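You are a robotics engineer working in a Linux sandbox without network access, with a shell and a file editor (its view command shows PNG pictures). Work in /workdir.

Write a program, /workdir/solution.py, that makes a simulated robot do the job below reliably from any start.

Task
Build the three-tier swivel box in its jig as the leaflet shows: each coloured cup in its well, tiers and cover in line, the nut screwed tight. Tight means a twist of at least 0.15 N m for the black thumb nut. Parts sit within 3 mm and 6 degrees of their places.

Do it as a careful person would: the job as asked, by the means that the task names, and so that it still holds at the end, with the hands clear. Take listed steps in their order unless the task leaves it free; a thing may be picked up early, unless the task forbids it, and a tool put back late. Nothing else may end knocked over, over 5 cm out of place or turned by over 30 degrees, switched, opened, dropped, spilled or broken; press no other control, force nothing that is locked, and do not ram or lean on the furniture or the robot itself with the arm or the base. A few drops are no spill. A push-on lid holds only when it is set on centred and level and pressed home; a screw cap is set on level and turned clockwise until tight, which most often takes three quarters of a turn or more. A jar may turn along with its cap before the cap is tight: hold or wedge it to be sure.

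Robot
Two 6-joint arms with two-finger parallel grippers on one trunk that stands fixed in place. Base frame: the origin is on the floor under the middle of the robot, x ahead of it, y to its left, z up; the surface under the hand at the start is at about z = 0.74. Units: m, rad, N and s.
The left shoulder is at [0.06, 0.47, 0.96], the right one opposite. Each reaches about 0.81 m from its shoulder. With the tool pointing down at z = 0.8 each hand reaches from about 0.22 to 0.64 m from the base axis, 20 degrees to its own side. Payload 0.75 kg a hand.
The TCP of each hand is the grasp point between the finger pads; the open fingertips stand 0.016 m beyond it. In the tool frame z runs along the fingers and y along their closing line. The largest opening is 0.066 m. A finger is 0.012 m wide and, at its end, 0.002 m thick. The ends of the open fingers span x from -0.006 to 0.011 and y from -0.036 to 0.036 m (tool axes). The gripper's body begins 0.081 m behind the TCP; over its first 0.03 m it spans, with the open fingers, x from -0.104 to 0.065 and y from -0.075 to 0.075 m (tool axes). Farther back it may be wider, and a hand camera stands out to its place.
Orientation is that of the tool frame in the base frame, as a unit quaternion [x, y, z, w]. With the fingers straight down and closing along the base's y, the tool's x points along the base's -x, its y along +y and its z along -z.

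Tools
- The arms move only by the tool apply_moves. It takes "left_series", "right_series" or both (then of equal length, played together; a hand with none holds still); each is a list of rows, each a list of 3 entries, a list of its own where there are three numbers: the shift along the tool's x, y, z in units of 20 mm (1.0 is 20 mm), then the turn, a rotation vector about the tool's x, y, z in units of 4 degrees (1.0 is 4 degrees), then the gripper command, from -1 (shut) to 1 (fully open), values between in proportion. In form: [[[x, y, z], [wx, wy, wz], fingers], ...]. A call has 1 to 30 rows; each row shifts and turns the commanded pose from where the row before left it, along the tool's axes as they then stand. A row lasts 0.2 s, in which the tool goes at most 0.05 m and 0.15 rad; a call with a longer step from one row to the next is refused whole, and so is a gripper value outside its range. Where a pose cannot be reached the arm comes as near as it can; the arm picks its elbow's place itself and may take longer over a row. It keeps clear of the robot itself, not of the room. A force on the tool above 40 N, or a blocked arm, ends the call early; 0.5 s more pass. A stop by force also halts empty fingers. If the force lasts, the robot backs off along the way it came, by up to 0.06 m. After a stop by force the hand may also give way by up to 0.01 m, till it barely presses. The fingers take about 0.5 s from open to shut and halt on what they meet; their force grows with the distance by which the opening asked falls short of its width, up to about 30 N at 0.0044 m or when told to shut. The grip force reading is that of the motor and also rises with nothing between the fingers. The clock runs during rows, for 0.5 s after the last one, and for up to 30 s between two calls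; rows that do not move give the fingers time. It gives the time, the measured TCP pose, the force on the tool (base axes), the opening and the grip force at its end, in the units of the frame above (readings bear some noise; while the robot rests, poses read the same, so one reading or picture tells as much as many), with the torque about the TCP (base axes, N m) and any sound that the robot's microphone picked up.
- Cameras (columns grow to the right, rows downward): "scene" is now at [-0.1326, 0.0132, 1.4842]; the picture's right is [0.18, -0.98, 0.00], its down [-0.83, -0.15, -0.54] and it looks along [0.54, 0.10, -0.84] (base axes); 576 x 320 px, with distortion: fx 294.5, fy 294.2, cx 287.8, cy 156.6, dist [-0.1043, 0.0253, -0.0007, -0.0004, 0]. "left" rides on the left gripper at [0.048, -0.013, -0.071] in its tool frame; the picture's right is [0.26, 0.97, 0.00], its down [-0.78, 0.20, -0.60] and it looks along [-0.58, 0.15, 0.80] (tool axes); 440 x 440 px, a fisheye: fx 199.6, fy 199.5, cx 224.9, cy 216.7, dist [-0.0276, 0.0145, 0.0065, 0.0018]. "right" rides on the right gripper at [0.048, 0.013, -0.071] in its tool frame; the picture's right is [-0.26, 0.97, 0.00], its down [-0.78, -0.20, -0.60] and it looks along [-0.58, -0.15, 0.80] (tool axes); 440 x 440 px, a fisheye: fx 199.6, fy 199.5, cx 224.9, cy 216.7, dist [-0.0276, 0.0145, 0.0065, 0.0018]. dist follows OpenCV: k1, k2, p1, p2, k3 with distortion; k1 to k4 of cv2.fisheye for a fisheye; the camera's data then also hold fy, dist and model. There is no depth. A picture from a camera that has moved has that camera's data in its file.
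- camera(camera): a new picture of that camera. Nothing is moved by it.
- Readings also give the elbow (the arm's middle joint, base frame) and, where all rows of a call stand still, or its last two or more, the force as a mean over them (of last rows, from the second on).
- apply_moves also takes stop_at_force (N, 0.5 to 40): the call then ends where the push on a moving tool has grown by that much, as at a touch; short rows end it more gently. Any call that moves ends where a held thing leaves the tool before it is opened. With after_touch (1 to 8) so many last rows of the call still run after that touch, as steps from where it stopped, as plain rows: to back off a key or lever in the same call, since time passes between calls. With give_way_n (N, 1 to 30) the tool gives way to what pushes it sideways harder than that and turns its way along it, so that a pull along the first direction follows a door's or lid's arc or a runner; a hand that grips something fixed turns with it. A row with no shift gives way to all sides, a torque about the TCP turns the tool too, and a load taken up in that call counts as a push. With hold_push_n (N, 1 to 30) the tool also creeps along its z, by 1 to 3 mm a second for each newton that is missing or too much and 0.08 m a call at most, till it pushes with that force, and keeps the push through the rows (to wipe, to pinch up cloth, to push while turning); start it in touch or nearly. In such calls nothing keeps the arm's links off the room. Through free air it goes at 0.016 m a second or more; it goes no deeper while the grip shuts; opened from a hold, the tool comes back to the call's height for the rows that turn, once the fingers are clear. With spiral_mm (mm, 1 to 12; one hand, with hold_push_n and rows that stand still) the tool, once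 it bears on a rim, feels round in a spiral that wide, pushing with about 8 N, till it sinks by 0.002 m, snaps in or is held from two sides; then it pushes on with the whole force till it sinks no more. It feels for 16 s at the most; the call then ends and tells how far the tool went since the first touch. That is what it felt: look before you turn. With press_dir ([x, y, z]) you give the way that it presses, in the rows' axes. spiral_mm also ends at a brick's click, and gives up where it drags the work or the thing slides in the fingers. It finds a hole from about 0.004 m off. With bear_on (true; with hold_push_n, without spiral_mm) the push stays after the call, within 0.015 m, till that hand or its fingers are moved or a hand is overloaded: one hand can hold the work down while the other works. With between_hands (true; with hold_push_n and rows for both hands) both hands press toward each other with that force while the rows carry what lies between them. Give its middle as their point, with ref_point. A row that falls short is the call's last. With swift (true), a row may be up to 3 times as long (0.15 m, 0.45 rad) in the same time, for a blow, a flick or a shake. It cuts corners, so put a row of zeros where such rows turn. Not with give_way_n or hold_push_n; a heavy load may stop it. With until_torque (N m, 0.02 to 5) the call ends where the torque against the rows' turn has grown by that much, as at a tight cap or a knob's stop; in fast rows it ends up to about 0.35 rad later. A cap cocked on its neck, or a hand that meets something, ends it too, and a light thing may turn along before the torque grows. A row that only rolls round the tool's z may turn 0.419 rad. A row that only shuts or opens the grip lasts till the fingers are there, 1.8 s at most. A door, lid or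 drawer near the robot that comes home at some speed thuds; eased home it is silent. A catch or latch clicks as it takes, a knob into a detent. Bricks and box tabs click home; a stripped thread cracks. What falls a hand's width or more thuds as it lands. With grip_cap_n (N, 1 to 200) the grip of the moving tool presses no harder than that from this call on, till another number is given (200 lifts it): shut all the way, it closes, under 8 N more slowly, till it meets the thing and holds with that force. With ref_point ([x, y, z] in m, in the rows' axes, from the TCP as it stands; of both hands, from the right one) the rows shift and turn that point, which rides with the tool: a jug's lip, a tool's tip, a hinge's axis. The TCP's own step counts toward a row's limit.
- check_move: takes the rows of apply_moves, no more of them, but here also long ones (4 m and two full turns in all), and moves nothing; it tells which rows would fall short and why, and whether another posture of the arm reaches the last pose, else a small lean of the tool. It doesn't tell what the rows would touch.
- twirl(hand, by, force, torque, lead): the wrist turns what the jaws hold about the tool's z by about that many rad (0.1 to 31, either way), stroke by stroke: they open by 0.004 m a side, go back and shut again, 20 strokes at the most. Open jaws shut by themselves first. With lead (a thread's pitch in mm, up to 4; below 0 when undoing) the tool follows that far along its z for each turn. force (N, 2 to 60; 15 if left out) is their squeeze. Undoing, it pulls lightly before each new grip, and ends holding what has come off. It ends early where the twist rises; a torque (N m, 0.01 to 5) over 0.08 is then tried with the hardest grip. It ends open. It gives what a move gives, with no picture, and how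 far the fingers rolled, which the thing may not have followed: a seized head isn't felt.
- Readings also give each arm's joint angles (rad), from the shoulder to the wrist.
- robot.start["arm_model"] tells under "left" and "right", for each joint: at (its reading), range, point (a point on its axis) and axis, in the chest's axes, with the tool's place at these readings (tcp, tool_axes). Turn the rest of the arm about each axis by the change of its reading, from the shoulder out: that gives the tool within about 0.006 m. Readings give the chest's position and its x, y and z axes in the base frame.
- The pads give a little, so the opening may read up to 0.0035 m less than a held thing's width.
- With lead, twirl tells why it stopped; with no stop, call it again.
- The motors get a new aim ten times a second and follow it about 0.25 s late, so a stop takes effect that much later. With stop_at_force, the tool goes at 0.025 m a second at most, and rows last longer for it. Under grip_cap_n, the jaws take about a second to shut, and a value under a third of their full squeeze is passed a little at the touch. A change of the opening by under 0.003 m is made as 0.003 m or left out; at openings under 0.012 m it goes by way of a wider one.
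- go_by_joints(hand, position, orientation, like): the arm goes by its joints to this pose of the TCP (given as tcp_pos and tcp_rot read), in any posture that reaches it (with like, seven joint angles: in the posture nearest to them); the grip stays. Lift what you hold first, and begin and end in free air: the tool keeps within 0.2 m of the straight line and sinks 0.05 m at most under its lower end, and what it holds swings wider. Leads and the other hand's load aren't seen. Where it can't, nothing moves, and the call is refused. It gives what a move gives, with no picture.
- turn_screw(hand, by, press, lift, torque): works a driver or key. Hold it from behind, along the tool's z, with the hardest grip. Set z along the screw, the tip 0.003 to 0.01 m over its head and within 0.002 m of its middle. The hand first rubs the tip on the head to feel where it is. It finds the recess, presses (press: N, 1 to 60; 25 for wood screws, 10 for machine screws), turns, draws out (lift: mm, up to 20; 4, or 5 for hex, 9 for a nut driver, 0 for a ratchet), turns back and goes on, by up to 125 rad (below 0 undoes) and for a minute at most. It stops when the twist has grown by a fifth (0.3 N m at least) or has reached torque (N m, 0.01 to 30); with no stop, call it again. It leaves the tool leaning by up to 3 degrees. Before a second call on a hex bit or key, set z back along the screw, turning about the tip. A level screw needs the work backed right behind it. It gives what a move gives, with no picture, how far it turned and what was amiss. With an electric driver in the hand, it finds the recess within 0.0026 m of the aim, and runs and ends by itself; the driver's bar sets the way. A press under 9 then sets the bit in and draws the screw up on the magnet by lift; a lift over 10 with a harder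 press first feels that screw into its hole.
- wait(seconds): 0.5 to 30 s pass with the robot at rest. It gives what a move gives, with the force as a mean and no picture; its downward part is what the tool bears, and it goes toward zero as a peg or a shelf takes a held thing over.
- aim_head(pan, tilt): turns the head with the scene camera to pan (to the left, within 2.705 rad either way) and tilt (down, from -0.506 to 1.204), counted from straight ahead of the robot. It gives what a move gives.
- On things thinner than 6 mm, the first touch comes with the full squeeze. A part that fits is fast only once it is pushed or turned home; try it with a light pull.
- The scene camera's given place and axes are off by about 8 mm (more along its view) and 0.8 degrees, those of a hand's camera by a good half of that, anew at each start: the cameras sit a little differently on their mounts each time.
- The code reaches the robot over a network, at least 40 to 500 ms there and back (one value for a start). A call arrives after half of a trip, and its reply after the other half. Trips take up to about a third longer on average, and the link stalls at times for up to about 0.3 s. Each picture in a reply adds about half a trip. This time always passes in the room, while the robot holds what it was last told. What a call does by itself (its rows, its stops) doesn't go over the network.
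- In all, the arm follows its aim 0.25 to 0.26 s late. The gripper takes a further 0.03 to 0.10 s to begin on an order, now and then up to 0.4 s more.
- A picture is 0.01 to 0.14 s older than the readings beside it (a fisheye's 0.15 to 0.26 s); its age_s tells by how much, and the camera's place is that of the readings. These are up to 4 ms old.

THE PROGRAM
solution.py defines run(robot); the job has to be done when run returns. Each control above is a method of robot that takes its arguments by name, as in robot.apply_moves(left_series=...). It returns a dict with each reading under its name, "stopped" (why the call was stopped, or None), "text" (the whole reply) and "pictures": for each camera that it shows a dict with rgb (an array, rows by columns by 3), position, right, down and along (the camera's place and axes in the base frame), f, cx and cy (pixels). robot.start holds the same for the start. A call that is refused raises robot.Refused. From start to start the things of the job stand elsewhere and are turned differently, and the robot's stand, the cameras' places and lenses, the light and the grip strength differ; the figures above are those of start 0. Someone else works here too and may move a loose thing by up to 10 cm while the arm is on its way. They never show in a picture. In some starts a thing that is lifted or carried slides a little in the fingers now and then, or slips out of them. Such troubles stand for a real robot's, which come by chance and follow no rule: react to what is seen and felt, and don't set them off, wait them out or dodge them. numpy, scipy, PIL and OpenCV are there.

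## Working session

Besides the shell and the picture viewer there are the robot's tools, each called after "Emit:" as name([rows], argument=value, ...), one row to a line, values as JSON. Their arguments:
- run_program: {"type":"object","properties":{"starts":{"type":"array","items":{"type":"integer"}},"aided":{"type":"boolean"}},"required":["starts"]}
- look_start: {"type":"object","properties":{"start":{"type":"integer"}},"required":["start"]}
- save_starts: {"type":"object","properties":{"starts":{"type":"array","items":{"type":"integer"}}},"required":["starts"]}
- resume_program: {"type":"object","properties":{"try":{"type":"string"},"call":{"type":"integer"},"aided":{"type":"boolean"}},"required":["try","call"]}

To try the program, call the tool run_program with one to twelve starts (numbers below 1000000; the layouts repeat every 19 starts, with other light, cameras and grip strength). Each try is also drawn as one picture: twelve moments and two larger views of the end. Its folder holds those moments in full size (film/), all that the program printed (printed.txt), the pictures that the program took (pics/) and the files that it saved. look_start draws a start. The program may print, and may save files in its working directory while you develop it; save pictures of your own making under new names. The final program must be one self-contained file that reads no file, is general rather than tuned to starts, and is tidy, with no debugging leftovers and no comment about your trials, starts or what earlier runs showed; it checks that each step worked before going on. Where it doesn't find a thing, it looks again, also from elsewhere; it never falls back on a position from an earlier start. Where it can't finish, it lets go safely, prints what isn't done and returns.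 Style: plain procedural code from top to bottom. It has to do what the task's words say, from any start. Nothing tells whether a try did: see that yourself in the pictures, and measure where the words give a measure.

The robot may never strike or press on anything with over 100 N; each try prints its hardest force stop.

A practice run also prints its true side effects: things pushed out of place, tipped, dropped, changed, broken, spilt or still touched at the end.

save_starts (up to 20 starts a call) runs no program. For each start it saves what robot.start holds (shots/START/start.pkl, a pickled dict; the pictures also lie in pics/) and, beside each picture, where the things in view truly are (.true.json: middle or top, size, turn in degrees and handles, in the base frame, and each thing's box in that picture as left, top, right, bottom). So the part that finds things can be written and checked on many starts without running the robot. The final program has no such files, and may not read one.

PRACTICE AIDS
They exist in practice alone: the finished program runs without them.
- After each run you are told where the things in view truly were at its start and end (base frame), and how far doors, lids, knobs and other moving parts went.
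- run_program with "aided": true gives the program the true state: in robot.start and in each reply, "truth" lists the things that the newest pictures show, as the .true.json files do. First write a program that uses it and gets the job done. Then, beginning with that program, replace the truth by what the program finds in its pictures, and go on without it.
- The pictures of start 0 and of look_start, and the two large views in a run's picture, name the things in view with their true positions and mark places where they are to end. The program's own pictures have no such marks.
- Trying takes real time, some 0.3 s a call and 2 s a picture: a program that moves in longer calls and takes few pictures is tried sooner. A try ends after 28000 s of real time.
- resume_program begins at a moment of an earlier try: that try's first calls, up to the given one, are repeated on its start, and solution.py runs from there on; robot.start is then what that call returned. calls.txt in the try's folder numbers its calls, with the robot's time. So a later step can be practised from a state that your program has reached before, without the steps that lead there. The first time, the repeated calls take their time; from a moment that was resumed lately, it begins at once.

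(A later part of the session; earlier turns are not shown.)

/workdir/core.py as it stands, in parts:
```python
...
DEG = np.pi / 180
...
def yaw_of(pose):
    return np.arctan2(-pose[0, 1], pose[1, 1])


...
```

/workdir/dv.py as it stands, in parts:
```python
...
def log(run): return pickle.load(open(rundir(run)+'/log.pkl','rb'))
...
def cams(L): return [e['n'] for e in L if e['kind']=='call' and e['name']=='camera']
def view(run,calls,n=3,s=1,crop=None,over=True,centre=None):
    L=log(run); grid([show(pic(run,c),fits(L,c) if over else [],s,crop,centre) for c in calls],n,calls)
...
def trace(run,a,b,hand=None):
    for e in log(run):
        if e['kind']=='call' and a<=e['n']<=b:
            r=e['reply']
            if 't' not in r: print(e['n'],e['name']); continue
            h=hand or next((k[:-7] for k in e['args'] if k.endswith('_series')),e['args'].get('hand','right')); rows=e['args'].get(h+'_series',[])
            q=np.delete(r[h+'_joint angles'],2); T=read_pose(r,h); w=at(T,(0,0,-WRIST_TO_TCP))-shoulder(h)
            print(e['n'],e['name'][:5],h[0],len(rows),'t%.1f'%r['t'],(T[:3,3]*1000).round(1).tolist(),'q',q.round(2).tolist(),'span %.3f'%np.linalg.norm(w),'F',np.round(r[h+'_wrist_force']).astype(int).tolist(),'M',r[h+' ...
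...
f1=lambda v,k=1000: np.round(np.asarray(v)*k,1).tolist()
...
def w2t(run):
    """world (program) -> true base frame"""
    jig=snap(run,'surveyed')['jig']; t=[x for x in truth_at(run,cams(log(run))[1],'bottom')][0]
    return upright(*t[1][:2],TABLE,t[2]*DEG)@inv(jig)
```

```bash
cd /workdir; cat src/p8_look.py src/p9a_hand.py
```

```text
# ---------------------------------------------------------------- looking

def blocks_for(job, arm, picture, without=None):
    """What may hide things in this picture: the hand, the jig and the parts, but for one of them."""
    camera = inv(picture["pose"])
    blocks = picture["blocks"] + [(camera @ job["jig"], planes) for planes in JIG["solids"] if without is not JIG]
    for part in job["parts"].values():
        if part is not without and part["pose"] is not None:
            pose = picture["tool"] @ part["in hand"] if part is arm["held"] else part["pose"]
            blocks.append((camera @ pose, SHAPES[part["kind"]]["hull"]))
    return blocks


def fit_jig(job, arm, picture, doubt, draws=500):
    """The jig's fit to a picture, or None if that doesn't show enough of it."""
    doubt = doubt_at(picture, job["jig"]) + doubt
    fit = search(picture, JIG, inv(picture["pose"]) @ job["jig"], doubt, blocks_for(job, arm, picture, JIG), draws, 4)
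    return fit if fit and fit["score"] > 0.6 and len(fit["points"]) > 50 else None


def sight_jig(job, arm, picture, draws=500):
    """Calibrate the arm further if the picture shows the jig."""
    fit = fit_jig(job, arm, picture, spread(0.4, 0.1), draws)
    if fit:
        calibrate(arm, job["jig"], picture, fit)
    return fit is not None


def sight_held(arm, picture):
    """Measure how the held part sits in the fingers; it may have slid down or swung about the pads."""
    part, seat = arm["held"], inv(picture["pose"]) @ picture["tool"]
    pads, fits = inv(part["as gripped"]) @ frame(PAD), []
    swing = 1.5 if SHAPES[part["kind"]]["round"] else 9
    firm = spread((0.8, 0.4, 0.8), (0.6, 1, 0.6), pads)
    for doubt in (firm, firm + spread((0.8, 0, 0.8), (0, swing, 0), pads) + spread((0, 0, 5), 0)):
        fits.append(search(picture, SHAPES[part["kind"]], seat @ part["as gripped"], doubt, picture["blocks"]))
    if None in fits or max(fit["score"] for fit in fits) < 0.55:
        return False
    change = gap(fits[0]["pose"], fits[1]["pose"])
    rise = (inv(fits[0]["pose"]) @ fits[1]["pose"] @ pads - pads)[2, 3]
    slid = (evidence(fits[1]) > evidence(fits[0]) + 0.06 * fits[0]["size"] and (rise < 0 or swing > 2)
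            and (np.linalg.norm(change[:3]) > 1.2 * MM or np.linalg.norm(change[3:]) > DEG))
    part["in hand"] = inv(seat) @ fits[int(slid)]["pose"]
    slid and say("SLID%s%s" % (f1(gap(part["as gripped"], part["in hand"])[:3]), f1(gap(part["as gripped"], part["in hand"])[3:], 57.3)))  # dbg
    if slid:
        part["as gripped"] = part["in hand"]
    return True


def notice(job, arm, picture):
    """Take note of the bare table and the loose parts in a picture; gives the names of those seen."""
    camera = inv(picture["pose"])
    blocks = picture["blocks"] + [(camera @ job["jig"], planes - [0, 0, 0, 2 * MM]) for planes in JIG["solids"]]
    blocks += [(camera @ part["pose"], SHAPES[part["kind"]]["hull"]) for part in job["parts"].values()
               if part["placed"] and part["kind"] != "cup"]
    view, shown = top_view(picture, 0, blocks)
    job["table"] |= shown & (cv2.blur(unlike_table(view, arm["table colour"]), (3, 3)) < 0.1)
    seen = []
    for name, (worth, pose) in spot_parts(picture, arm["table colour"], blocks).items():
        part = job["parts"][name]
        if not part["placed"] and (part["pose"] is None or worth > min(part["worth"], 0.5)):
            part.update(pose=pose, worth=worth)
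            cv2.fillConvexPoly(job["table"].view(np.uint8), footprint(at(pose, SHAPES[part["kind"]]["body"])), 1)
            seen.append(name)
    return seen


def view_pose(arm, target, distance, swivel, tilt):
    """A pose within reach from which the hand camera has the target in sight, or None."""
    bearing = np.arctan2(*(target - shoulder(arm["hand"]))[1::-1])
    for more in np.arange(0, 50, 5) * DEG:
        pose = frame(target) @ turn(2, bearing) @ turn(1, -more) @ pointing(swivel, tilt)
        pose = pose @ turn(1, -8 * DEG) @ shift(z=-distance) @ turn(1, 8 * DEG) @ frame(-arm["mount"][:3, 3])
        if joint_room(arm, pose) > 0.08 and joints_for(arm, pose)[2] > 0.7 and pose[2, 3] > TABLE + 0.135:
            return pose
    return None


def park(job, arm):
    travel(job, arm, parking_pose(arm), 0.04)
    arm["parked"] = True


def use(job, hand):
    """Get the other hand out of the way."""
    for other in job["arms"].values():
        if other["hand"] != hand and not other["parked"]:
            park(job, other)
    return job["arms"][hand]


def look_at(job, hand, target, distance, swivel, tilt):
    """Take a picture of a place from above; None if the hand can't get there."""
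    arm = job["arms"][hand]
    pose = view_pose(arm, np.array(target), distance, swivel, tilt)
    if pose is None or lift_needed(height_maps(job)[0], at(pose, hand_cloud(FULL_OPENING))) > -0.01:
        return None
    use(job, hand)
    if arm["grip"] < 1:
        set_fingers(arm, FULL_OPENING)
    travel(job, arm, pose, 0.035)
    return take_picture(arm)


def calibrate_arm(job, hand):
    """Look at the jig from several sides; gives the pictures, or nothing if the jig isn't borne out."""
    arm, pictures = job["arms"][hand], []
    for distance, swivel, tilt in ((0.28, 0, 0), (0.22, 70, 0), (0.2, 0, 35), (0.22, -70, 0), (0.25, 35, 20),
                                   (0.25, -35, 20), (0.3, 0, 20)):
        picture = look_at(job, hand, at(job["jig"], (0, 0, 0.03)), distance, swivel * DEG * SIDE[hand], tilt * DEG)
        if picture and sight_jig(job, arm, picture, 20000):
            pictures.append(picture)
        if len(pictures) == 4:
            return pictures
    return []


def sweep(job, hand, swivel):
    """Pictures of this hand's half of the table."""
    for x, y in ((-0.13, 0.1), (0.09, 0.1), (0.09, 0.3), (-0.13, 0.3)):
        target = job["jig"][:3, 3] + (x, -y * SIDE[hand], 0)
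        bearing = np.arctan2(*(target - shoulder(hand))[1::-1])
        picture = look_at(job, hand, target, 0.27, swivel * SIDE[hand] - bearing, 15 * DEG * (x > 0))
        if picture:
            sight_jig(job, job["arms"][hand], picture)
            yield picture


def map_table(job):
    """Calibrate both arms on the jig and take stock of the table; False if the jig isn't where it is thought to be."""
    pictures = {}
    for arm in job["arms"].values():
        arm.update(errors=np.zeros(15), sightings=[], doubt=arm["prior"])
    for hand in job["arms"]:
        pictures[hand] = calibrate_arm(job, hand)
        if not pictures[hand]:
            return False
        pictures[hand] += list(sweep(job, hand, 0))
    for hand, arm in job["arms"].items():
        for picture in pictures[hand]:
            place_picture(arm, picture)
        arm["table colour"] = table_colour(pictures[hand])
        while pictures[hand]:
            notice(job, arm, pictures[hand].pop())
    cv2.fillConvexPoly(job["table"].view(np.uint8), footprint(at(job["jig"], corners(BOARD))), 1)
    job["ground"] = ground_heights(job)
    return True


def survey(job):
    """Look for the jig with the head camera until the hand cameras bear it out."""
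    robot = job["robot"]
    for pan, tilt in ((0, 0.9), (0.15, 1.0), (-0.15, 0.8)):
        robot.aim_head(pan=pan, tilt=tilt)
        robot.wait(seconds=0.5)
        scene = dict(robot.camera(camera="scene")["pictures"]["scene"])
        scene["pose"] = given_pose(scene)
        for _, pose in spot_jigs(scene)[:2]:
            job["jig"] = pose
            if map_table(job):
                return
        for arm in job["arms"].values():
            park(job, arm)
    raise RuntimeError("the jig is nowhere to be seen")


def look_for(job, name, near):
    """Search for a part that isn't where it was: round about there first, then the whole table."""
    hands = sorted(job["arms"], key=lambda hand: np.linalg.norm(near - shoulder(hand)))
    for distance, swivel in ((0.24, 0), (0.24, 70), (0.24, -70)):
        picture = look_at(job, hands[0], (near[0], near[1], TABLE), distance, swivel * DEG, 0)
        if picture and name in notice(job, job["arms"][hands[0]], picture):
            return True
    for swivel in (0, 50 * DEG, -40 * DEG):
        for hand in hands:
            if any(name in notice(job, job["arms"][hand], picture) for picture in sweep(job, hand, swivel)):
                return True
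    return False


# ---------------------------------------------------------------- picking up and putting down

def sight_part(job, arm, picture, part, doubt, threshold=0.6):
    """Measure a part that lies about where it is thought to; False if it isn't there."""
    score, pose = fit_part(picture, part["kind"], part["pose"], doubt, blocks_for(job, arm, picture, part))
    note("part", score=score, moved=gap(part["pose"], pose))  # dbg
    if score > threshold:
        part["pose"] = pose
    return score > threshold


def holds(arm, kind):
    return -4.5 * MM < arm["opening"] - SHAPES[kind]["width"] < 4 * MM


def lose(arm, part):
    """The part is gone from its place or from the fingers: rise clear and mark it as missing."""
    say("LOST")  # dbg
    part.update(pose=None, near=tool(arm)[:3, 3], placed=False)
    arm["held"] = None
    set_fingers(arm, open_for(part["kind"]))
    move(arm, shift(z=0.04) @ tool(arm), 0.015)
    return False


def squeezed(kind, pose):
    """A part's pose in the tool frame once the pads have drawn it into the middle and squared it up."""
    centre = frame(pose[:3, 3] if SHAPES[kind]["round"] else PAD)
    side = pose[:3, 1] * np.sign(pose[1, 1])
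    if not SHAPES[kind]["round"]:
        pose = centre @ nudge(np.r_[0, 0, 0, np.cross(side, (0, 1, 0))]) @ inv(centre) @ pose
    return shift(y=-pose[1, 3]) @ pose


def shut_on(arm, part):
    """Shut the fingers on a part; False if they don't stop at its width."""
    part["in hand"] = part["as gripped"] = squeezed(part["kind"], inv(tool(arm)) @ part["pose"])
    set_fingers(arm, 0)
    arm["held"] = part
    return holds(arm, part["kind"])


def pick(job, arm, part, leg):
    """Come down on a part, measuring it at three heights, grip it and lift it; False if it is lost."""
    kind, grasp = part["kind"], leg["grasp"]
    part["pose"] = leg["from"]
    set_fingers(arm, leg["opening"])
    travel(job, arm, shift(z=0.045) @ part["pose"] @ grasp)
    if not sight_part(job, arm, take_picture(arm), part, lying(4, 3, kind)):
        return lose(arm, part)
    move(arm, shift(z=0.015) @ part["pose"] @ grasp, 0.012, rest=2)
    if not sight_part(job, arm, take_picture(arm), part, lying(1.5, 1.5, kind), 0.5):
        return lose(arm, part)
    move(arm, shift(z=0.001) @ part["pose"] @ grasp, 0.004, rest=1)
    if miss(arm, part["pose"] @ grasp)[2] > 7 * MM:
        part["blocked"] += 1
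        say("BLOCKED")  # dbg
        return lose(arm, part)
    settle(arm, part["pose"] @ grasp, 1.3 * MM, tries=3)
    sight_part(job, arm, take_picture(arm), part, lying(1, 1, kind), 0.5)
    note("grasp", miss=miss(arm, part["pose"] @ grasp))  # dbg
    if shut_on(arm, part):
        move(arm, shift(z=0.02) @ tool(arm), 0.01, rest=2)
    if not holds(arm, kind):
        return lose(arm, part)
    sight_held(arm, take_picture(arm))
    return True


def carry(job, arm, goal):
    """Bring the held part to a pose; False if it is lost on the way."""
    part = arm["held"]
    for _ in range(3):
        stopped = travel(job, arm, goal @ inv(part["in hand"]))
        if not holds(arm, part["kind"]):
            return lose(arm, part)
        if not stopped:
            break
    return True


def release(arm, opening):
    """Open the fingers and rise clear of the part."""
    part = arm["held"]
    pose = tool(arm) @ part["in hand"]
    part["pose"], arm["held"] = upright(*pose[:3, 3], yaw_of(pose)), None
    set_fingers(arm, opening)
    move(arm, shift(z=0.04) @ tool(arm), 0.012, rest=2)


def put_down(job, arm, goal, measure=True):
    """Set the held part on the table; False if it is lost on the way."""
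    part = arm["held"]
    if not carry(job, arm, shift(z=0.02) @ goal):
        return False
    if measure:
        sight_held(arm, take_picture(arm))
    move(arm, shift(z=-0.003) @ goal @ inv(part["in hand"]), 0.005, rest=1, free=False)
    release(arm, open_for(part["kind"]))
    part.update(pose=goal, blocked=0)
    return True


def drag_out(job, part):
    """Draw a part that no grasp reaches into the open with one fingertip; False if there is no way to."""
    drag = plan_drag(job, part)
    if drag is None:
        return False
    hand, touch, pull = drag
    say("\ndrag %s %s %s" % (hand, f1(touch[:3, 2], 1), f1(pull[:3, 3])))  # dbg
    arm, planned = use(job, hand), part["pose"][:3, 3].copy()
    set_fingers(arm, FULL_OPENING)
    travel(job, arm, shift(z=0.03) @ touch)
    for height in (0.008, -0.005):
        picture = take_picture(arm)
        sight_jig(job, arm, picture)
        sight_part(job, arm, picture, part, lying(3, 3, part["kind"]))
        goal = frame(part["pose"][:3, 3] - planned) @ shift(z=height) @ touch
        move(arm, goal, 0.004, rest=2, free=height > 0)
        note("down", miss=miss(arm, goal))  # dbg
    follow(arm, between(arm, goal, pull @ goal, 0.005), rest=1, free=False)
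    note("down", miss=miss(arm, pull @ goal))  # dbg
    move(arm, shift(z=0.03) @ pull @ goal, 0.01, rest=1)
    part.update(pose=None, near=planned + pull[:3, 3], blocked=0)
    return True


def bring_over(job, arm, leg, height):
    """Carry the held part to a height over its goal. If it has slid too far to go on with, it is put back."""
    part = arm["held"]
    if not carry(job, arm, shift(z=height) @ leg["to"]):
        return False
    picture = take_picture(arm)
    seen = sight_held(arm, picture)
    sight_jig(job, arm, picture)
    swung = lean_of(leg["to"] @ leg["grasp"] @ part["in hand"]) > 14 * DEG
    if (seen and not swung and joint_room(arm, leg["to"] @ inv(part["in hand"])) > -0.04) or part["put back"] > 1:
        return True
    say("PUTBACK %s %s" % (seen, swung))  # dbg
    part["put back"] += 1
    part["in hand"] = inv(leg["grasp"])
    put_down(job, arm, leg["from"], measure=False)
    return False
```

```bash
cd /workdir; cat src/p7_plan.py; python -c "
from dv import *
r='035_start1015'
trace(r,78,112)
print(cams(log(r))[-40:])
"
```

```text
# ---------------------------------------------------------------- planning

# Margins round the hand, sideways and below it, and what it costs to have no more than that.
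MARGINS = ((12, 6, 0), (7, 6, 0.5), (4, 4, 2), (2, 2, 7))
PAD = np.array([2.8, 0, 13]) * MM
FINGERTIP = np.array([(-2, 0, 16), (7.9, 0, 16)]) * MM
TIPS_ABOVE_FOOT = {"cup": 7.5, "tier": 8.0, "cover": 3.0, "collar": 1.5, "nut": 6.0}


def cloud(sections, step):
    """Points that fill a body given by rectangular sections (z, x from, x to, y from, y to)."""
    sections, points = np.array(sections, float), []
    spaced = lambda low, high: np.linspace(low, high, int(np.ceil((high - low) / step)) + 1)
    for z in spaced(sections[0, 0], sections[-1, 0]):
        x0, x1, y0, y1 = [np.interp(z, sections[:, 0], column) for column in sections.T[1:]]
        points += [(x, y, z) for x in spaced(x0, x1) for y in spaced(y0, y1)]
    return np.array(points) * MM


FINGER_CLOUD = cloud([(-80, -25, 23, 5, 30), (-45, -25, 23, 6, 28), (-32, -20, 18, 5, 24), (16, -2.5, 8.5, 0, 2.5)], 7)
BODY_CLOUD = np.vstack([cloud([(back, *sides), (front, *sides)], 10) for back, front, sides in (
    (-111, -81, (-32, 24, -75, 75)), (-80, -70, (-25, 23, -40, 40)), (-120, -100, (-108, -32, -26, 26)),
    (-190, -120, (-24, 24, -24, 24)), (-100, -69, (24, 66, -24, 24)))])


def hand_cloud(opening):
    finger = FINGER_CLOUD + [0, opening / 2, 0]
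    return np.vstack([finger, finger * [1, -1, 1], BODY_CLOUD])


def part_cloud(kind):
    low, high = SHAPES[kind]["body"].min(0) / MM, SHAPES[kind]["body"].max(0) / MM
    return cloud([(z, low[0], high[0], low[1], high[1]) for z in (0, high[2])], 8)


def robot_heights(x, y):
    """The robot's own deck and arm bases, which overhang the near edge of the table."""
    return np.where((x < 0.175) & (np.abs(np.abs(y) - 0.47) < 0.12), 0.94, np.where(x < 0.185, 0.862, 0))


def ground_heights(job):
    """Heights of what is no part of the job. Whatever isn't seen to be table counts as tall, the leaflet as a slope."""
    x, y = MAP_POINTS[..., 0], MAP_POINTS[..., 1]
    behind = x > job["jig"][0, 3] + 0.08
    bare = cv2.morphologyEx(np.uint8(job["table"]), cv2.MORPH_OPEN, disc(6 * MM))
    unknown = cv2.fillConvexPoly(np.uint8(behind), cv2.convexHull(cv2.findNonZero(bare)), 1) & (1 - bare)
    for part in job["parts"].values():
        if part["pose"] is not None:
            cv2.polylines(unknown, [footprint(at(part["pose"], SHAPES[part["kind"]]["body"]))], True, 0, 10)
    unknown = cv2.morphologyEx(unknown, cv2.MORPH_OPEN, disc(12 * MM))
    depth = cv2.distanceTransform(unknown, cv2.DIST_L2, 3) * CELL
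    heights = TABLE + unknown * np.where(behind, np.minimum(0.02 + 2.6 * depth, 0.3), np.minimum(4 * depth, 0.11))
    return np.float32(np.maximum(heights, robot_heights(x + 0.01, y)))


def height_maps(job, without=None, level=0):
    """Heights of everything on the table, with the box up to a level at least, grown sideways by each margin."""
    bodies = [at(job["jig"], corners(box)) for box in (BOARD, (*BOTTOM_TIER[:5], LEVELS[level]), STOP, POST)]
    bodies += [at(part["pose"], SHAPES[part["kind"]]["body"]) for part in job["parts"].values()
               if part is not without and part["pose"] is not None]
    heights = np.full(MAP_SIZE, TABLE, np.float32)
    for body in sorted(bodies, key=lambda body: body[:, 2].max()):
        cv2.fillConvexPoly(heights, footprint(body), float(body[:, 2].max()))
    heights = np.maximum(heights, job["ground"])
    return [cv2.dilate(heights, disc(margin * MM)) for margin, _, _ in MARGINS]


def lift_needed(heights, points):
    return (heights[tuple(cells(points).T)] - points[:, 2]).max()


def open_for(kind):
    return min(FULL_OPENING, SHAPES[kind]["width"] + 16 * MM)


def grasp_pose(kind, tilt, along=0, heading=0, roll=0, higher=0):
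    """The tool's pose in a part's frame, with the lowest corner of the fingertips at its set height."""
    height = TIPS_ABOVE_FOOT[kind] + higher + 3 * np.cos(tilt * DEG) + 5 * abs(np.sin(tilt * DEG))
    height += 0.4 * SHAPES[kind]["width"] / MM * abs(np.sin(roll * DEG))
    return (shift(along * MM, 0, height * MM) @ turn(2, heading * DEG) @ turn(0, roll * DEG) @ pointing(0, tilt * DEG)
            @ frame(-PAD))


def ways_to_hold(kind, purpose):
    """The ways to hold a part: "final" ones to put it in, "plain" and "awkward" ones just to shift it.

    What slides down the post is held at its hole, or it would jam.
    """
    slab, final, awkward = not SHAPES[kind]["round"], purpose == "final", purpose == "awkward"
    tilts = range(-24, 50, 6) if not slab else range(-48, 55, 6) if final else range(-30 if awkward else -15, 50, 15)
    alongs = [0] if not slab else [POST_X - 1] if final else [-45, -25, 0, 25, 45] if awkward else [-25, 0, 25]
    rolls = [0] if not awkward else [-6, 0, 6] if slab else [-12, 0, 12]
    fair = 30 if slab else 19 if final and kind != "cup" else 25
    ways = []
    for hand, tilt, along, heading, roll, higher in product(SIDE, tilts, alongs, [0, 180] if slab else [0], rolls,
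                                                            [0, 7] if awkward and kind == "tier" else [0]):
        cost = (tilt / fair) ** 2 + abs(along) / 100 + 1.5 * awkward + 1.5 * bool(roll) + higher / 10
        cost += slab * (0.5 * (tilt < 0) + 1.5 * (final and not heading))
        ways.append({"cost": cost, "hand": hand, "grasp": grasp_pose(kind, tilt, along, heading, roll, higher),
                     "opening": open_for(kind) - 7 * MM * awkward, "final": final})
    return ways


def pose_cost(arm, maps, pose, points, rise):
    """What it costs to have the tool at this pose and to go straight up from it; infinite if it can't."""
    room = joint_room(arm, pose)
    if room > 0.025:
        room = min(room, joint_room(arm, shift(z=rise) @ pose))
    if room <= 0.025:
        return np.inf
    q = joints_for(arm, pose)
    x, y, z = at(forward(arm["hand"], q)[0], points).T
    if (robot_heights(x - 0.004, y) > z).any():
        return np.inf
    points = at(pose, points)
    slack = 0.3 * (points[:, 2] - points[:, 2].min())
    for heights, (_, below, cost) in zip(maps, MARGINS):
        if lift_needed(heights, points - np.outer(slack.clip(0, below * MM), (0, 0, 1))) <= 0:
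            return cost + 8 * max(0, 0.2 - room) + 10 * max(0, 1.1 - q[2]) ** 2 + 0.15 * abs(q[5])
    return np.inf


def cheapest(options):
    return min(options, key=lambda option: option[0], default=(np.inf, None))


def yaws_of(kind, pose, step=10):
    """A round part may be thought of as turned any way."""
    return [pose @ turn(2, yaw) for yaw in (np.arange(0, 360, step) * DEG if SHAPES[kind]["round"] else [0])]


def reaching(job, maps, ways, end, poses, care=1, rise=0.05, closer=0):
    """Those of the ways that can also hold the part at one of these poses, which becomes their end; cheapest first."""
    longer = []
    for way in ways:
        arm, points = job["arms"][way["hand"]], hand_cloud(way["opening"] - closer)
        cost, pose = cheapest((pose_cost(arm, maps, pose @ way["grasp"], points, rise), pose) for pose in poses)
        if np.isfinite(cost):
            longer.append({**way, "cost": way["cost"] + care * cost, end: pose})
    return sorted(longer, key=lambda way: way["cost"])


def least(ways):
    return ways[0]["cost"] if ways else np.inf


def picking(job, maps, ways, part):
    """The ways that pick the part up where it lies; each time the hand was blocked there, it keeps a wider margin."""
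    maps = maps[:max(1, len(maps) - part["blocked"])]
    return reaching(job, maps, ways, "from", yaws_of(part["kind"], part["pose"], 5))


def ways_out(job, maps, part):
    """The best ways to pick a part up only to set it down elsewhere."""
    ways = picking(job, maps, ways_to_hold(part["kind"], "plain"), part)
    if least(ways) > 3:
        ways += picking(job, maps, ways_to_hold(part["kind"], "awkward"), part)
    return sorted(ways, key=lambda way: way["cost"])[:30]


def resting_places(job, maps, kind):
    """Clear places on the table where both hands reach well; each is a list of poses that come to the same."""
    radius, points = np.linalg.norm(SHAPES[kind]["body"][:, :2], axis=1).max(), part_cloud(kind)
    clear = cv2.distanceTransform(np.uint8((maps[-1] < TABLE + MM) & job["table"]), cv2.DIST_L2, 3) * CELL
    x, y = MAP_POINTS[..., 0], MAP_POINTS[..., 1]
    far = np.hypot(x - 0.06, np.abs(y) + 0.47) - 1.5 * np.minimum(clear - radius, 0.04) + 3 * (0.31 - x).clip(0)
    far[clear < min(radius + 0.02, 0.045)] = np.inf
    for _ in range(10):
        if np.isfinite(far.min()):
            cell = np.unravel_index(far.argmin(), MAP_SIZE)
            far[np.hypot(x - x[cell], y - y[cell]) < 0.06] = np.inf
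            poses = [upright(*MAP_POINTS[cell], yaw) for yaw in np.arange(0, 360, 30) * DEG]
            roomy = [pose for pose in poses if lift_needed(maps[0], at(pose, points)) < MM
                     and job["table"][tuple(cells(at(pose, points)).T)].all()]
            yield from [roomy] if SHAPES[kind]["round"] else [[pose] for pose in roomy]


def plan(job, part, goal, rise):
    """The next carry for a part: straight to its goal, or first to a spot from which that works better."""
    kind, maps = part["kind"], height_maps(job, part)
    finals = reaching(job, maps, ways_to_hold(kind, "final"), "to", yaws_of(kind, goal),
                      care=1 if kind == "cup" else 2, rise=rise, closer=8 * MM)
    legs = picking(job, maps, finals, part)
    cost = least(legs)
    if cost > 4 + least(finals):
        outs = ways_out(job, maps, part)
        for poses in resting_places(job, maps, kind):
            onward = 3 + least(reaching(job, maps, finals, "from", poses))
            firsts = reaching(job, maps, outs, "to", poses) if onward < cost - 0.3 else []
            if onward + 0.5 * least(firsts) < cost:
                cost, legs = onward + 0.5 * least(firsts), firsts
    return legs[0] if legs else None


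def plan_aside(job, part):
    """The carry that brings a part to a spot where it is in easy reach even beside the finished box, or None."""
    outs, later = ways_out(job, height_maps(job, part), part), height_maps(job, part, 3)
    legs = min((reaching(job, later, outs, "to", poses, 2) for poses in resting_places(job, later, part["kind"])),
               key=least, default=[])
    return legs[0] if legs else None


def plan_drag(job, part):
    """The hand, its pose with one open fingertip on a part, and the shift that draws the part into reach; or None."""
    kind, maps, later = part["kind"], height_maps(job, part), height_maps(job, part, 3)
    top, points = at(part["pose"], (0, 0, SHAPES[kind]["height"])), hand_cloud(FULL_OPENING)
    tips = np.vstack([FINGERTIP + (0, side * (FULL_OPENING / 2 + MM), 0) for side in (-1, 1)])
    touches, drags = [], []
    for hand, heading, roll, tilt in product(SIDE, range(0, 360, 10), range(-56, 57, 8), range(-48, 49, 8)):
        rotation = (turn(2, heading * DEG) @ turn(0, roll * DEG) @ pointing(0, tilt * DEG))[:3, :3]
        touch = frame(top - min(tips @ rotation.T, key=lambda tip: tip[2]), rotation)
        touches.append((pose_cost(job["arms"][hand], maps, touch, points, 0.03), hand, touch))
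    touches = sorted(touches, key=lambda touch: touch[0])[:20]
    for heading, length in product(np.arange(0, 360, 20) * DEG, (0.05, 0.09)):
        path = [shift(step * np.cos(heading), step * np.sin(heading)) for step in np.linspace(0, length, 7)[1:]]
        swept = np.vstack([at(step @ part["pose"], part_cloud(kind)) for step in path])
        if lift_needed(maps[-1], swept) > MM or job["table"][tuple(cells(swept).T)].mean() < 0.85:
            continue
        onward = reaching(job, later, ways_to_hold(kind, "plain"), "from", yaws_of(kind, path[-1] @ part["pose"]))
        for cost, hand, touch in touches:
            cost += max(pose_cost(job["arms"][hand], maps, step @ touch, points, 0.03) for step in path)
            drags.append((cost + least(onward) + 10 * length, (hand, touch, path[-1])))
    cost, drag = cheapest(drags)
    return drag if np.isfinite(cost) else None


def hemmed_in(job, part, level):
    """Whether a part gets much harder to pick up once the box has grown to this level."""
    if part["pose"] is None or apart(part["pose"], job["jig"]) > 0.25:
        return False
    now, later = [least(picking(job, height_maps(job, part, height), ways_to_hold(part["kind"], "plain"), part))
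                  for height in (0, level)]
    return later > min(now + 3, 9)


def raised(heights, points, path):
    """The path, lifted smoothly so that the points, which ride with the tool, clear everything."""
    levels = np.array([pose[2, 3] + max(0, lift_needed(heights, at(pose, points)) + 0.014) for pose in path])
    steps = np.abs(np.subtract.outer(np.arange(len(path)), np.arange(len(path))))
    levels = (levels - 0.006 * np.maximum(steps - 2, 0)).max(1)
    return [shift(z=level - pose[2, 3]) @ pose for level, pose in zip(levels, path)]


def bent(arm, pose, most):
    """The pose, turned further down where the wrist would otherwise be straight, which the arm can't follow."""
    q = joints_for(arm, pose)
    lack = 0.45 - 0.5 * (q[4] * np.sin(q[3])) ** 2 - q[4] * np.cos(q[3])
    pivot = frame(pose[:3, 3]) @ turn(2, q[0] * SIDE[arm["hand"]])
    return pivot @ turn(1, np.clip(lack, 0, most)) @ inv(pivot) @ pose


def route(job, arm, goal, step):
    """Poses that rise, go over at the least height that clears everything, and come straight down to the goal."""
    heights, start, part = height_maps(job, arm["held"])[0], tool(arm), arm["held"]
    points = hand_cloud(arm["opening"])
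    if part:
        points = np.vstack([points, at(part["in hand"], part_cloud(part["kind"]))])
    path = raised(heights, points, [start] + between(arm, start, shift(z=0.006) @ goal, 0.01, 0.06))
    path = [bent(arm, pose, 0.06 * min(index, len(path) - 1 - index)) for index, pose in enumerate(path)]
    path = raised(heights, points, path)
    marks = [start] + path[:-1:2] + [path[-1], goal]
    return [pose for a, b in zip(marks, marks[1:]) if np.abs(a - b).max() > MM
            for pose in between(arm, a, b, step, 0.13)]


def parking_pose(arm):
    return shift(0.25, -0.42 * SIDE[arm["hand"]], 1.05) @ pointing(0, 0)


def travel(job, arm, goal, step=0.025):
    """Go to a pose by a clear route. If the arm ends far off, it starts afresh from its parking pose."""
    arm["parked"] = False
    for _ in range(2):
        stopped = follow(arm, route(job, arm, goal, step), rest=2)
        if stopped or np.linalg.norm(miss(arm, goal)) < 0.04:
            return stopped
        say("ASTRAY")  # dbg
        go_by_joints(arm, joints_for(arm, parking_pose(arm)))
    raise RuntimeError(f"the {arm['hand']} arm does not get where it should")


78 apply l 6 t153.9 [502.3, -22.4, 783.1] q [0.86, 1.04, 0.88, -0.1, 0.76, 0.28] span 0.571 F [-8, 9, 5] M [0.28, 0.3, 0.05] w 0.0315 
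79 apply l 1 t154.9 [503.7, -22.3, 783.0] q [0.86, 1.04, 0.88, -0.11, 0.75, 0.29] span 0.571 F [-15, 17, 4] M [-0.25, -0.3, -0.05] w 0.0414 
80 apply l 6 t156.7 [503.8, -23.4, 826.4] q [0.86, 0.97, 0.87, -0.09, 0.82, 0.27] span 0.571 F [4, -4, -8] M [-0.28, -0.27, -0.01] w 0.0414 
81 camera
82 apply l 1 t164.0 [504.2, -24.1, 831.0] q [0.86, 0.96, 0.87, -0.09, 0.83, 0.27] span 0.572 F [-2, 3, -7] M [-0.24, -0.27, -0.04] w 0.0654 
83 apply l 16 t167.8 [550.2, 8.4, 808.6] q [0.58, 1.03, 1.01, 1.11, 0.72, -0.96] span 0.556 F [-16, 11, 6] M [0.01, 0.19, -0.36] w 0.0654 
84 camera
85 apply l 8 t170.3 [552.8, 7.6, 788.7] q [0.58, 1.08, 0.99, 1.15, 0.7, -1.02] span 0.559 F [-9, 6, 6] M [0.02, 0.23, -0.36] w 0.0654 
86 camera
87 apply l 6 t172.4 [551.9, 8.1, 778.6] q [0.58, 1.1, 0.98, 1.17, 0.71, -1.04] span 0.560 F [-11, 8, 9] M [0.12, -0.18, 0.22] w 0.0653 
88 apply l 19 t176.8 [535.0, 93.0, 780.8] q [0.45, 0.92, 1.38, 1.38, 0.74, -1.41] span 0.503 F [15, -9, -6] M [0.25, -0.28, 0.25] w 0.0653 
89 apply l 4 t178.2 [533.7, 97.5, 800.0] q [0.44, 0.86, 1.4, 1.32, 0.76, -1.35] span 0.499 F [15, -8, -11] M [0.11, -0.23, 0.35] w 0.0654 
90 apply l 15 t181.8 [535.7, 131.2, 907.9] q [0.61, 0.71, 1.02, 0.03, 1.18, 0.02] span 0.556 F [3, -2, 6] M [0.18, 0.39, -0.02] w 0.0654 
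91 camera
92 apply l 1 t185.2 [535.3, 131.5, 906.8] q [0.61, 0.71, 1.02, 0.03, 1.18, 0.02] span 0.555 F [1, 0, 4] M [0.14, 0.3, -0.05] w 0.0654 
93 apply l 13 t188.5 [565.5, 270.6, 809.9] q [0.37, 0.85, 1.06, 0.02, 1.24, -0.15] span 0.550 F [3, -2, 4] M [0.08, 0.39, 0.05] w 0.0654 
94 camera
95 apply l 5 t190.3 [567.7, 269.9, 778.9] q [0.37, 0.92, 1.06, 0.02, 1.19, -0.15] span 0.551 F [-18, 7, 5] M [0.11, 0.41, 0.06] w 0.0654 
96 camera
97 apply l 1 t191.3 [567.9, 269.9, 778.9] q [0.37, 0.92, 1.05, 0.02, 1.19, -0.15] span 0.551 F [-16, 6, 4] M [0.07, 0.39, 0.0] w 0.0654 
98 apply l 3 t192.6 [568.6, 270.3, 818.0] q [0.37, 0.86, 1.03, 0.02, 1.28, -0.15] span 0.554 F [-1, -1, -9] M [-0.08, -0.37, -0.02] w 0.0654 
99 apply l 10 t195.2 [584.6, 274.9, 907.6] q [0.35, 0.86, 0.73, 0.02, 1.58, 0.02] span 0.584 F [-11, 3, 1] M [-0.11, 0.0, -0.04] w 0.0654 
100 camera
101 apply l 1 t197.8 [584.6, 275.0, 907.1] q [0.35, 0.86, 0.73, 0.02, 1.58, 0.02] span 0.584 F [-10, 3, 0] M [-0.12, -0.03, -0.02] w 0.0654 
102 apply l 10 t200.4 [564.1, 266.2, 809.8] q [0.38, 0.86, 1.05, 0.03, 1.25, -0.15] span 0.551 F [3, -1, 5] M [0.07, 0.41, 0.04] w 0.0654 
103 camera
104 apply l 1 t201.4 [563.9, 266.2, 809.5] q [0.38, 0.86, 1.05, 0.03, 1.25, -0.15] span 0.551 F [2, -1, 5] M [0.05, 0.41, 0.04] w 0.0654 
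105 apply l 3 t202.6 [563.6, 266.6, 847.7] q [0.38, 0.81, 1.02, 0.02, 1.34, -0.14] span 0.555 F [0, 0, -9] M [-0.11, -0.38, -0.04] w 0.0654 
106 apply l 9 t205.0 [581.4, 270.5, 907.4] q [0.36, 0.84, 0.75, 0.02, 1.57, 0.02] span 0.582 F [7, -4, 5] M [0.06, 0.4, -0.03] w 0.0654 
107 camera
108 apply l 1 t207.5 [581.2, 270.9, 906.7] q [0.36, 0.84, 0.75, 0.02, 1.57, 0.02] span 0.582 F [3, -2, 4] M [0.04, 0.37, -0.03] w 0.0654 
109 apply l 10 t210.1 [563.9, 269.1, 810.6] q [0.37, 0.86, 1.06, 0.02, 1.25, -0.15] span 0.550 F [3, -1, 6] M [0.15, 0.35, 0.04] w 0.0654 
110 camera
111 apply l 1 t211.0 [563.7, 269.2, 810.2] q [0.37, 0.86, 1.06, 0.02, 1.25, -0.15] span 0.550 F [3, -1, 5] M [0.12, 0.38, 0.01] w 0.0654 
112 apply l 3 t212.2 [564.6, 268.2, 848.7] q [0.37, 0.81, 1.01, 0.03, 1.35, -0.15] span 0.556 F [0, 1, -8] M [-0.04, -0.37, -0.04] w 0.0654 
[43, 45, 48, 50, 52, 62, 65, 67, 70, 73, 75, 77, 81, 84, 86, 91, 94, 96, 100, 103, 107, 110, 114, 117, 121, 124, 128, 131, 135, 138, 142, 145, 149, 152, 156, 159, 163, 166, 170, 173]
```

```bash
cd /workdir; python -c "
from dv import *
r='035_start1015'
view(r,[84,86,91,94,96,100,103,110,145],3)
L=log(r)
for e in L:
    if e['kind']=='fit' and e['call'] in (81,84,86,91,94,96,100,103,110): print(e['call'],e['what'],e['fit'] and (round(e['fit']['score'],2),len(e['fit']['points']), f1((e['cam']@e['fit']['pose'])[:3,3]), round(yaw_of(e['cam']@e['fit']['pose'])/DEG)))
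print(w2t(r))
"
```

```text
81 jig (np.float64(0.78), 530, [495.4, -19.1, 740.1], -90)
81 other (np.float64(0.64), 75, [495.1, -27.6, 748.0], -40)
81 other (np.float64(0.69), 64, [496.2, -29.7, 751.4], -40)
81 other (np.float64(0.66), 65, [496.7, -28.8, 751.2], -13)
81 other (np.float64(0.56), 62, [497.6, -25.5, 751.9], 19)
81 other (np.float64(0.58), 61, [496.7, -24.1, 751.8], 46)
81 other (np.float64(0.56), 61, [494.4, -23.4, 751.6], 77)
81 other (np.float64(0.35), 49, [492.0, -24.3, 755.3], 114)
81 other (np.float64(0.37), 49, [489.8, -25.9, 754.9], 139)
81 other (np.float64(0.42), 48, [489.7, -26.7, 752.2], 170)
81 other (np.float64(0.43), 51, [489.0, -28.9, 752.7], -160)
81 other (np.float64(0.6), 68, [492.0, -29.5, 751.2], -127)
81 other (np.float64(0.65), 64, [493.5, -30.5, 751.2], -97)
81 other (np.float64(0.67), 65, [495.2, -30.3, 751.4], -67)
84 jig (np.float64(0.65), 455, [495.4, -19.2, 741.2], -90)
84 collar None
86 jig (np.float64(0.64), 433, [495.2, -19.4, 740.4], -90)
86 collar None
91 cup (np.float64(0.74), 102, [515.8, 129.3, 739.7], 0)
91 nut (np.float64(0.61), 100, [512.9, 128.5, 740.0], 0)
91 cup (np.float64(0.25), 101, [547.8, 103.9, 740.0], 0)
91 nut (np.float64(0.23), 101, [541.7, 104.4, 739.9], 0)
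91 cup (np.float64(0.63), 98, [438.3, -169.2, 740.4], 0)
91 nut (np.float64(0.59), 90, [437.5, -169.4, 740.5], 0)
91 cup (np.float64(0.39), 98, [434.4, -182.0, 739.1], 0)
91 nut (np.float64(0.57), 90, [435.8, -176.4, 738.2], 0)
91 collar (np.float64(0.8), 52, [550.0, 99.3, 740.0], 0)
91 collar (np.float64(0.4), 52, [628.7, 263.6, 739.8], 0)
94 tier (np.float64(0.61), 158, [562.3, 269.8, 740.6], -33)
96 tier None
100 tier (np.float64(0.55), 453, [561.2, 270.0, 741.1], 148)
100 tier (np.float64(0.77), 453, [561.4, 270.0, 740.7], -33)
100 cover (np.float64(0.53), 350, [558.7, 269.2, 739.6], 147)
100 cup (np.float64(0.19), 101, [546.7, 107.5, 739.8], 0)
100 nut (np.float64(0.26), 102, [554.6, 105.9, 739.9], 0)
100 cup (np.float64(0.45), 101, [515.3, 127.6, 739.9], 0)
100 nut (np.float64(0.47), 102, [516.5, 130.1, 739.9], 0)
100 collar (np.float64(0.8), 52, [549.9, 98.6, 739.9], 0)
100 collar (np.float64(0.35), 52, [602.6, 220.6, 740.0], 0)
100 collar (np.float64(0.42), 52, [514.8, 133.4, 740.2], 0)
100 collar (np.float64(0.4), 52, [623.7, 253.7, 739.9], 0)
103 tier None
110 tier None
[[ 1.     -0.0075  0.      0.0048]
 [ 0.0075  1.      0.     -0.0045]
 [ 0.      0.      1.      0.    ]
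 [ 0.      0.      0.      1.    ]]
```

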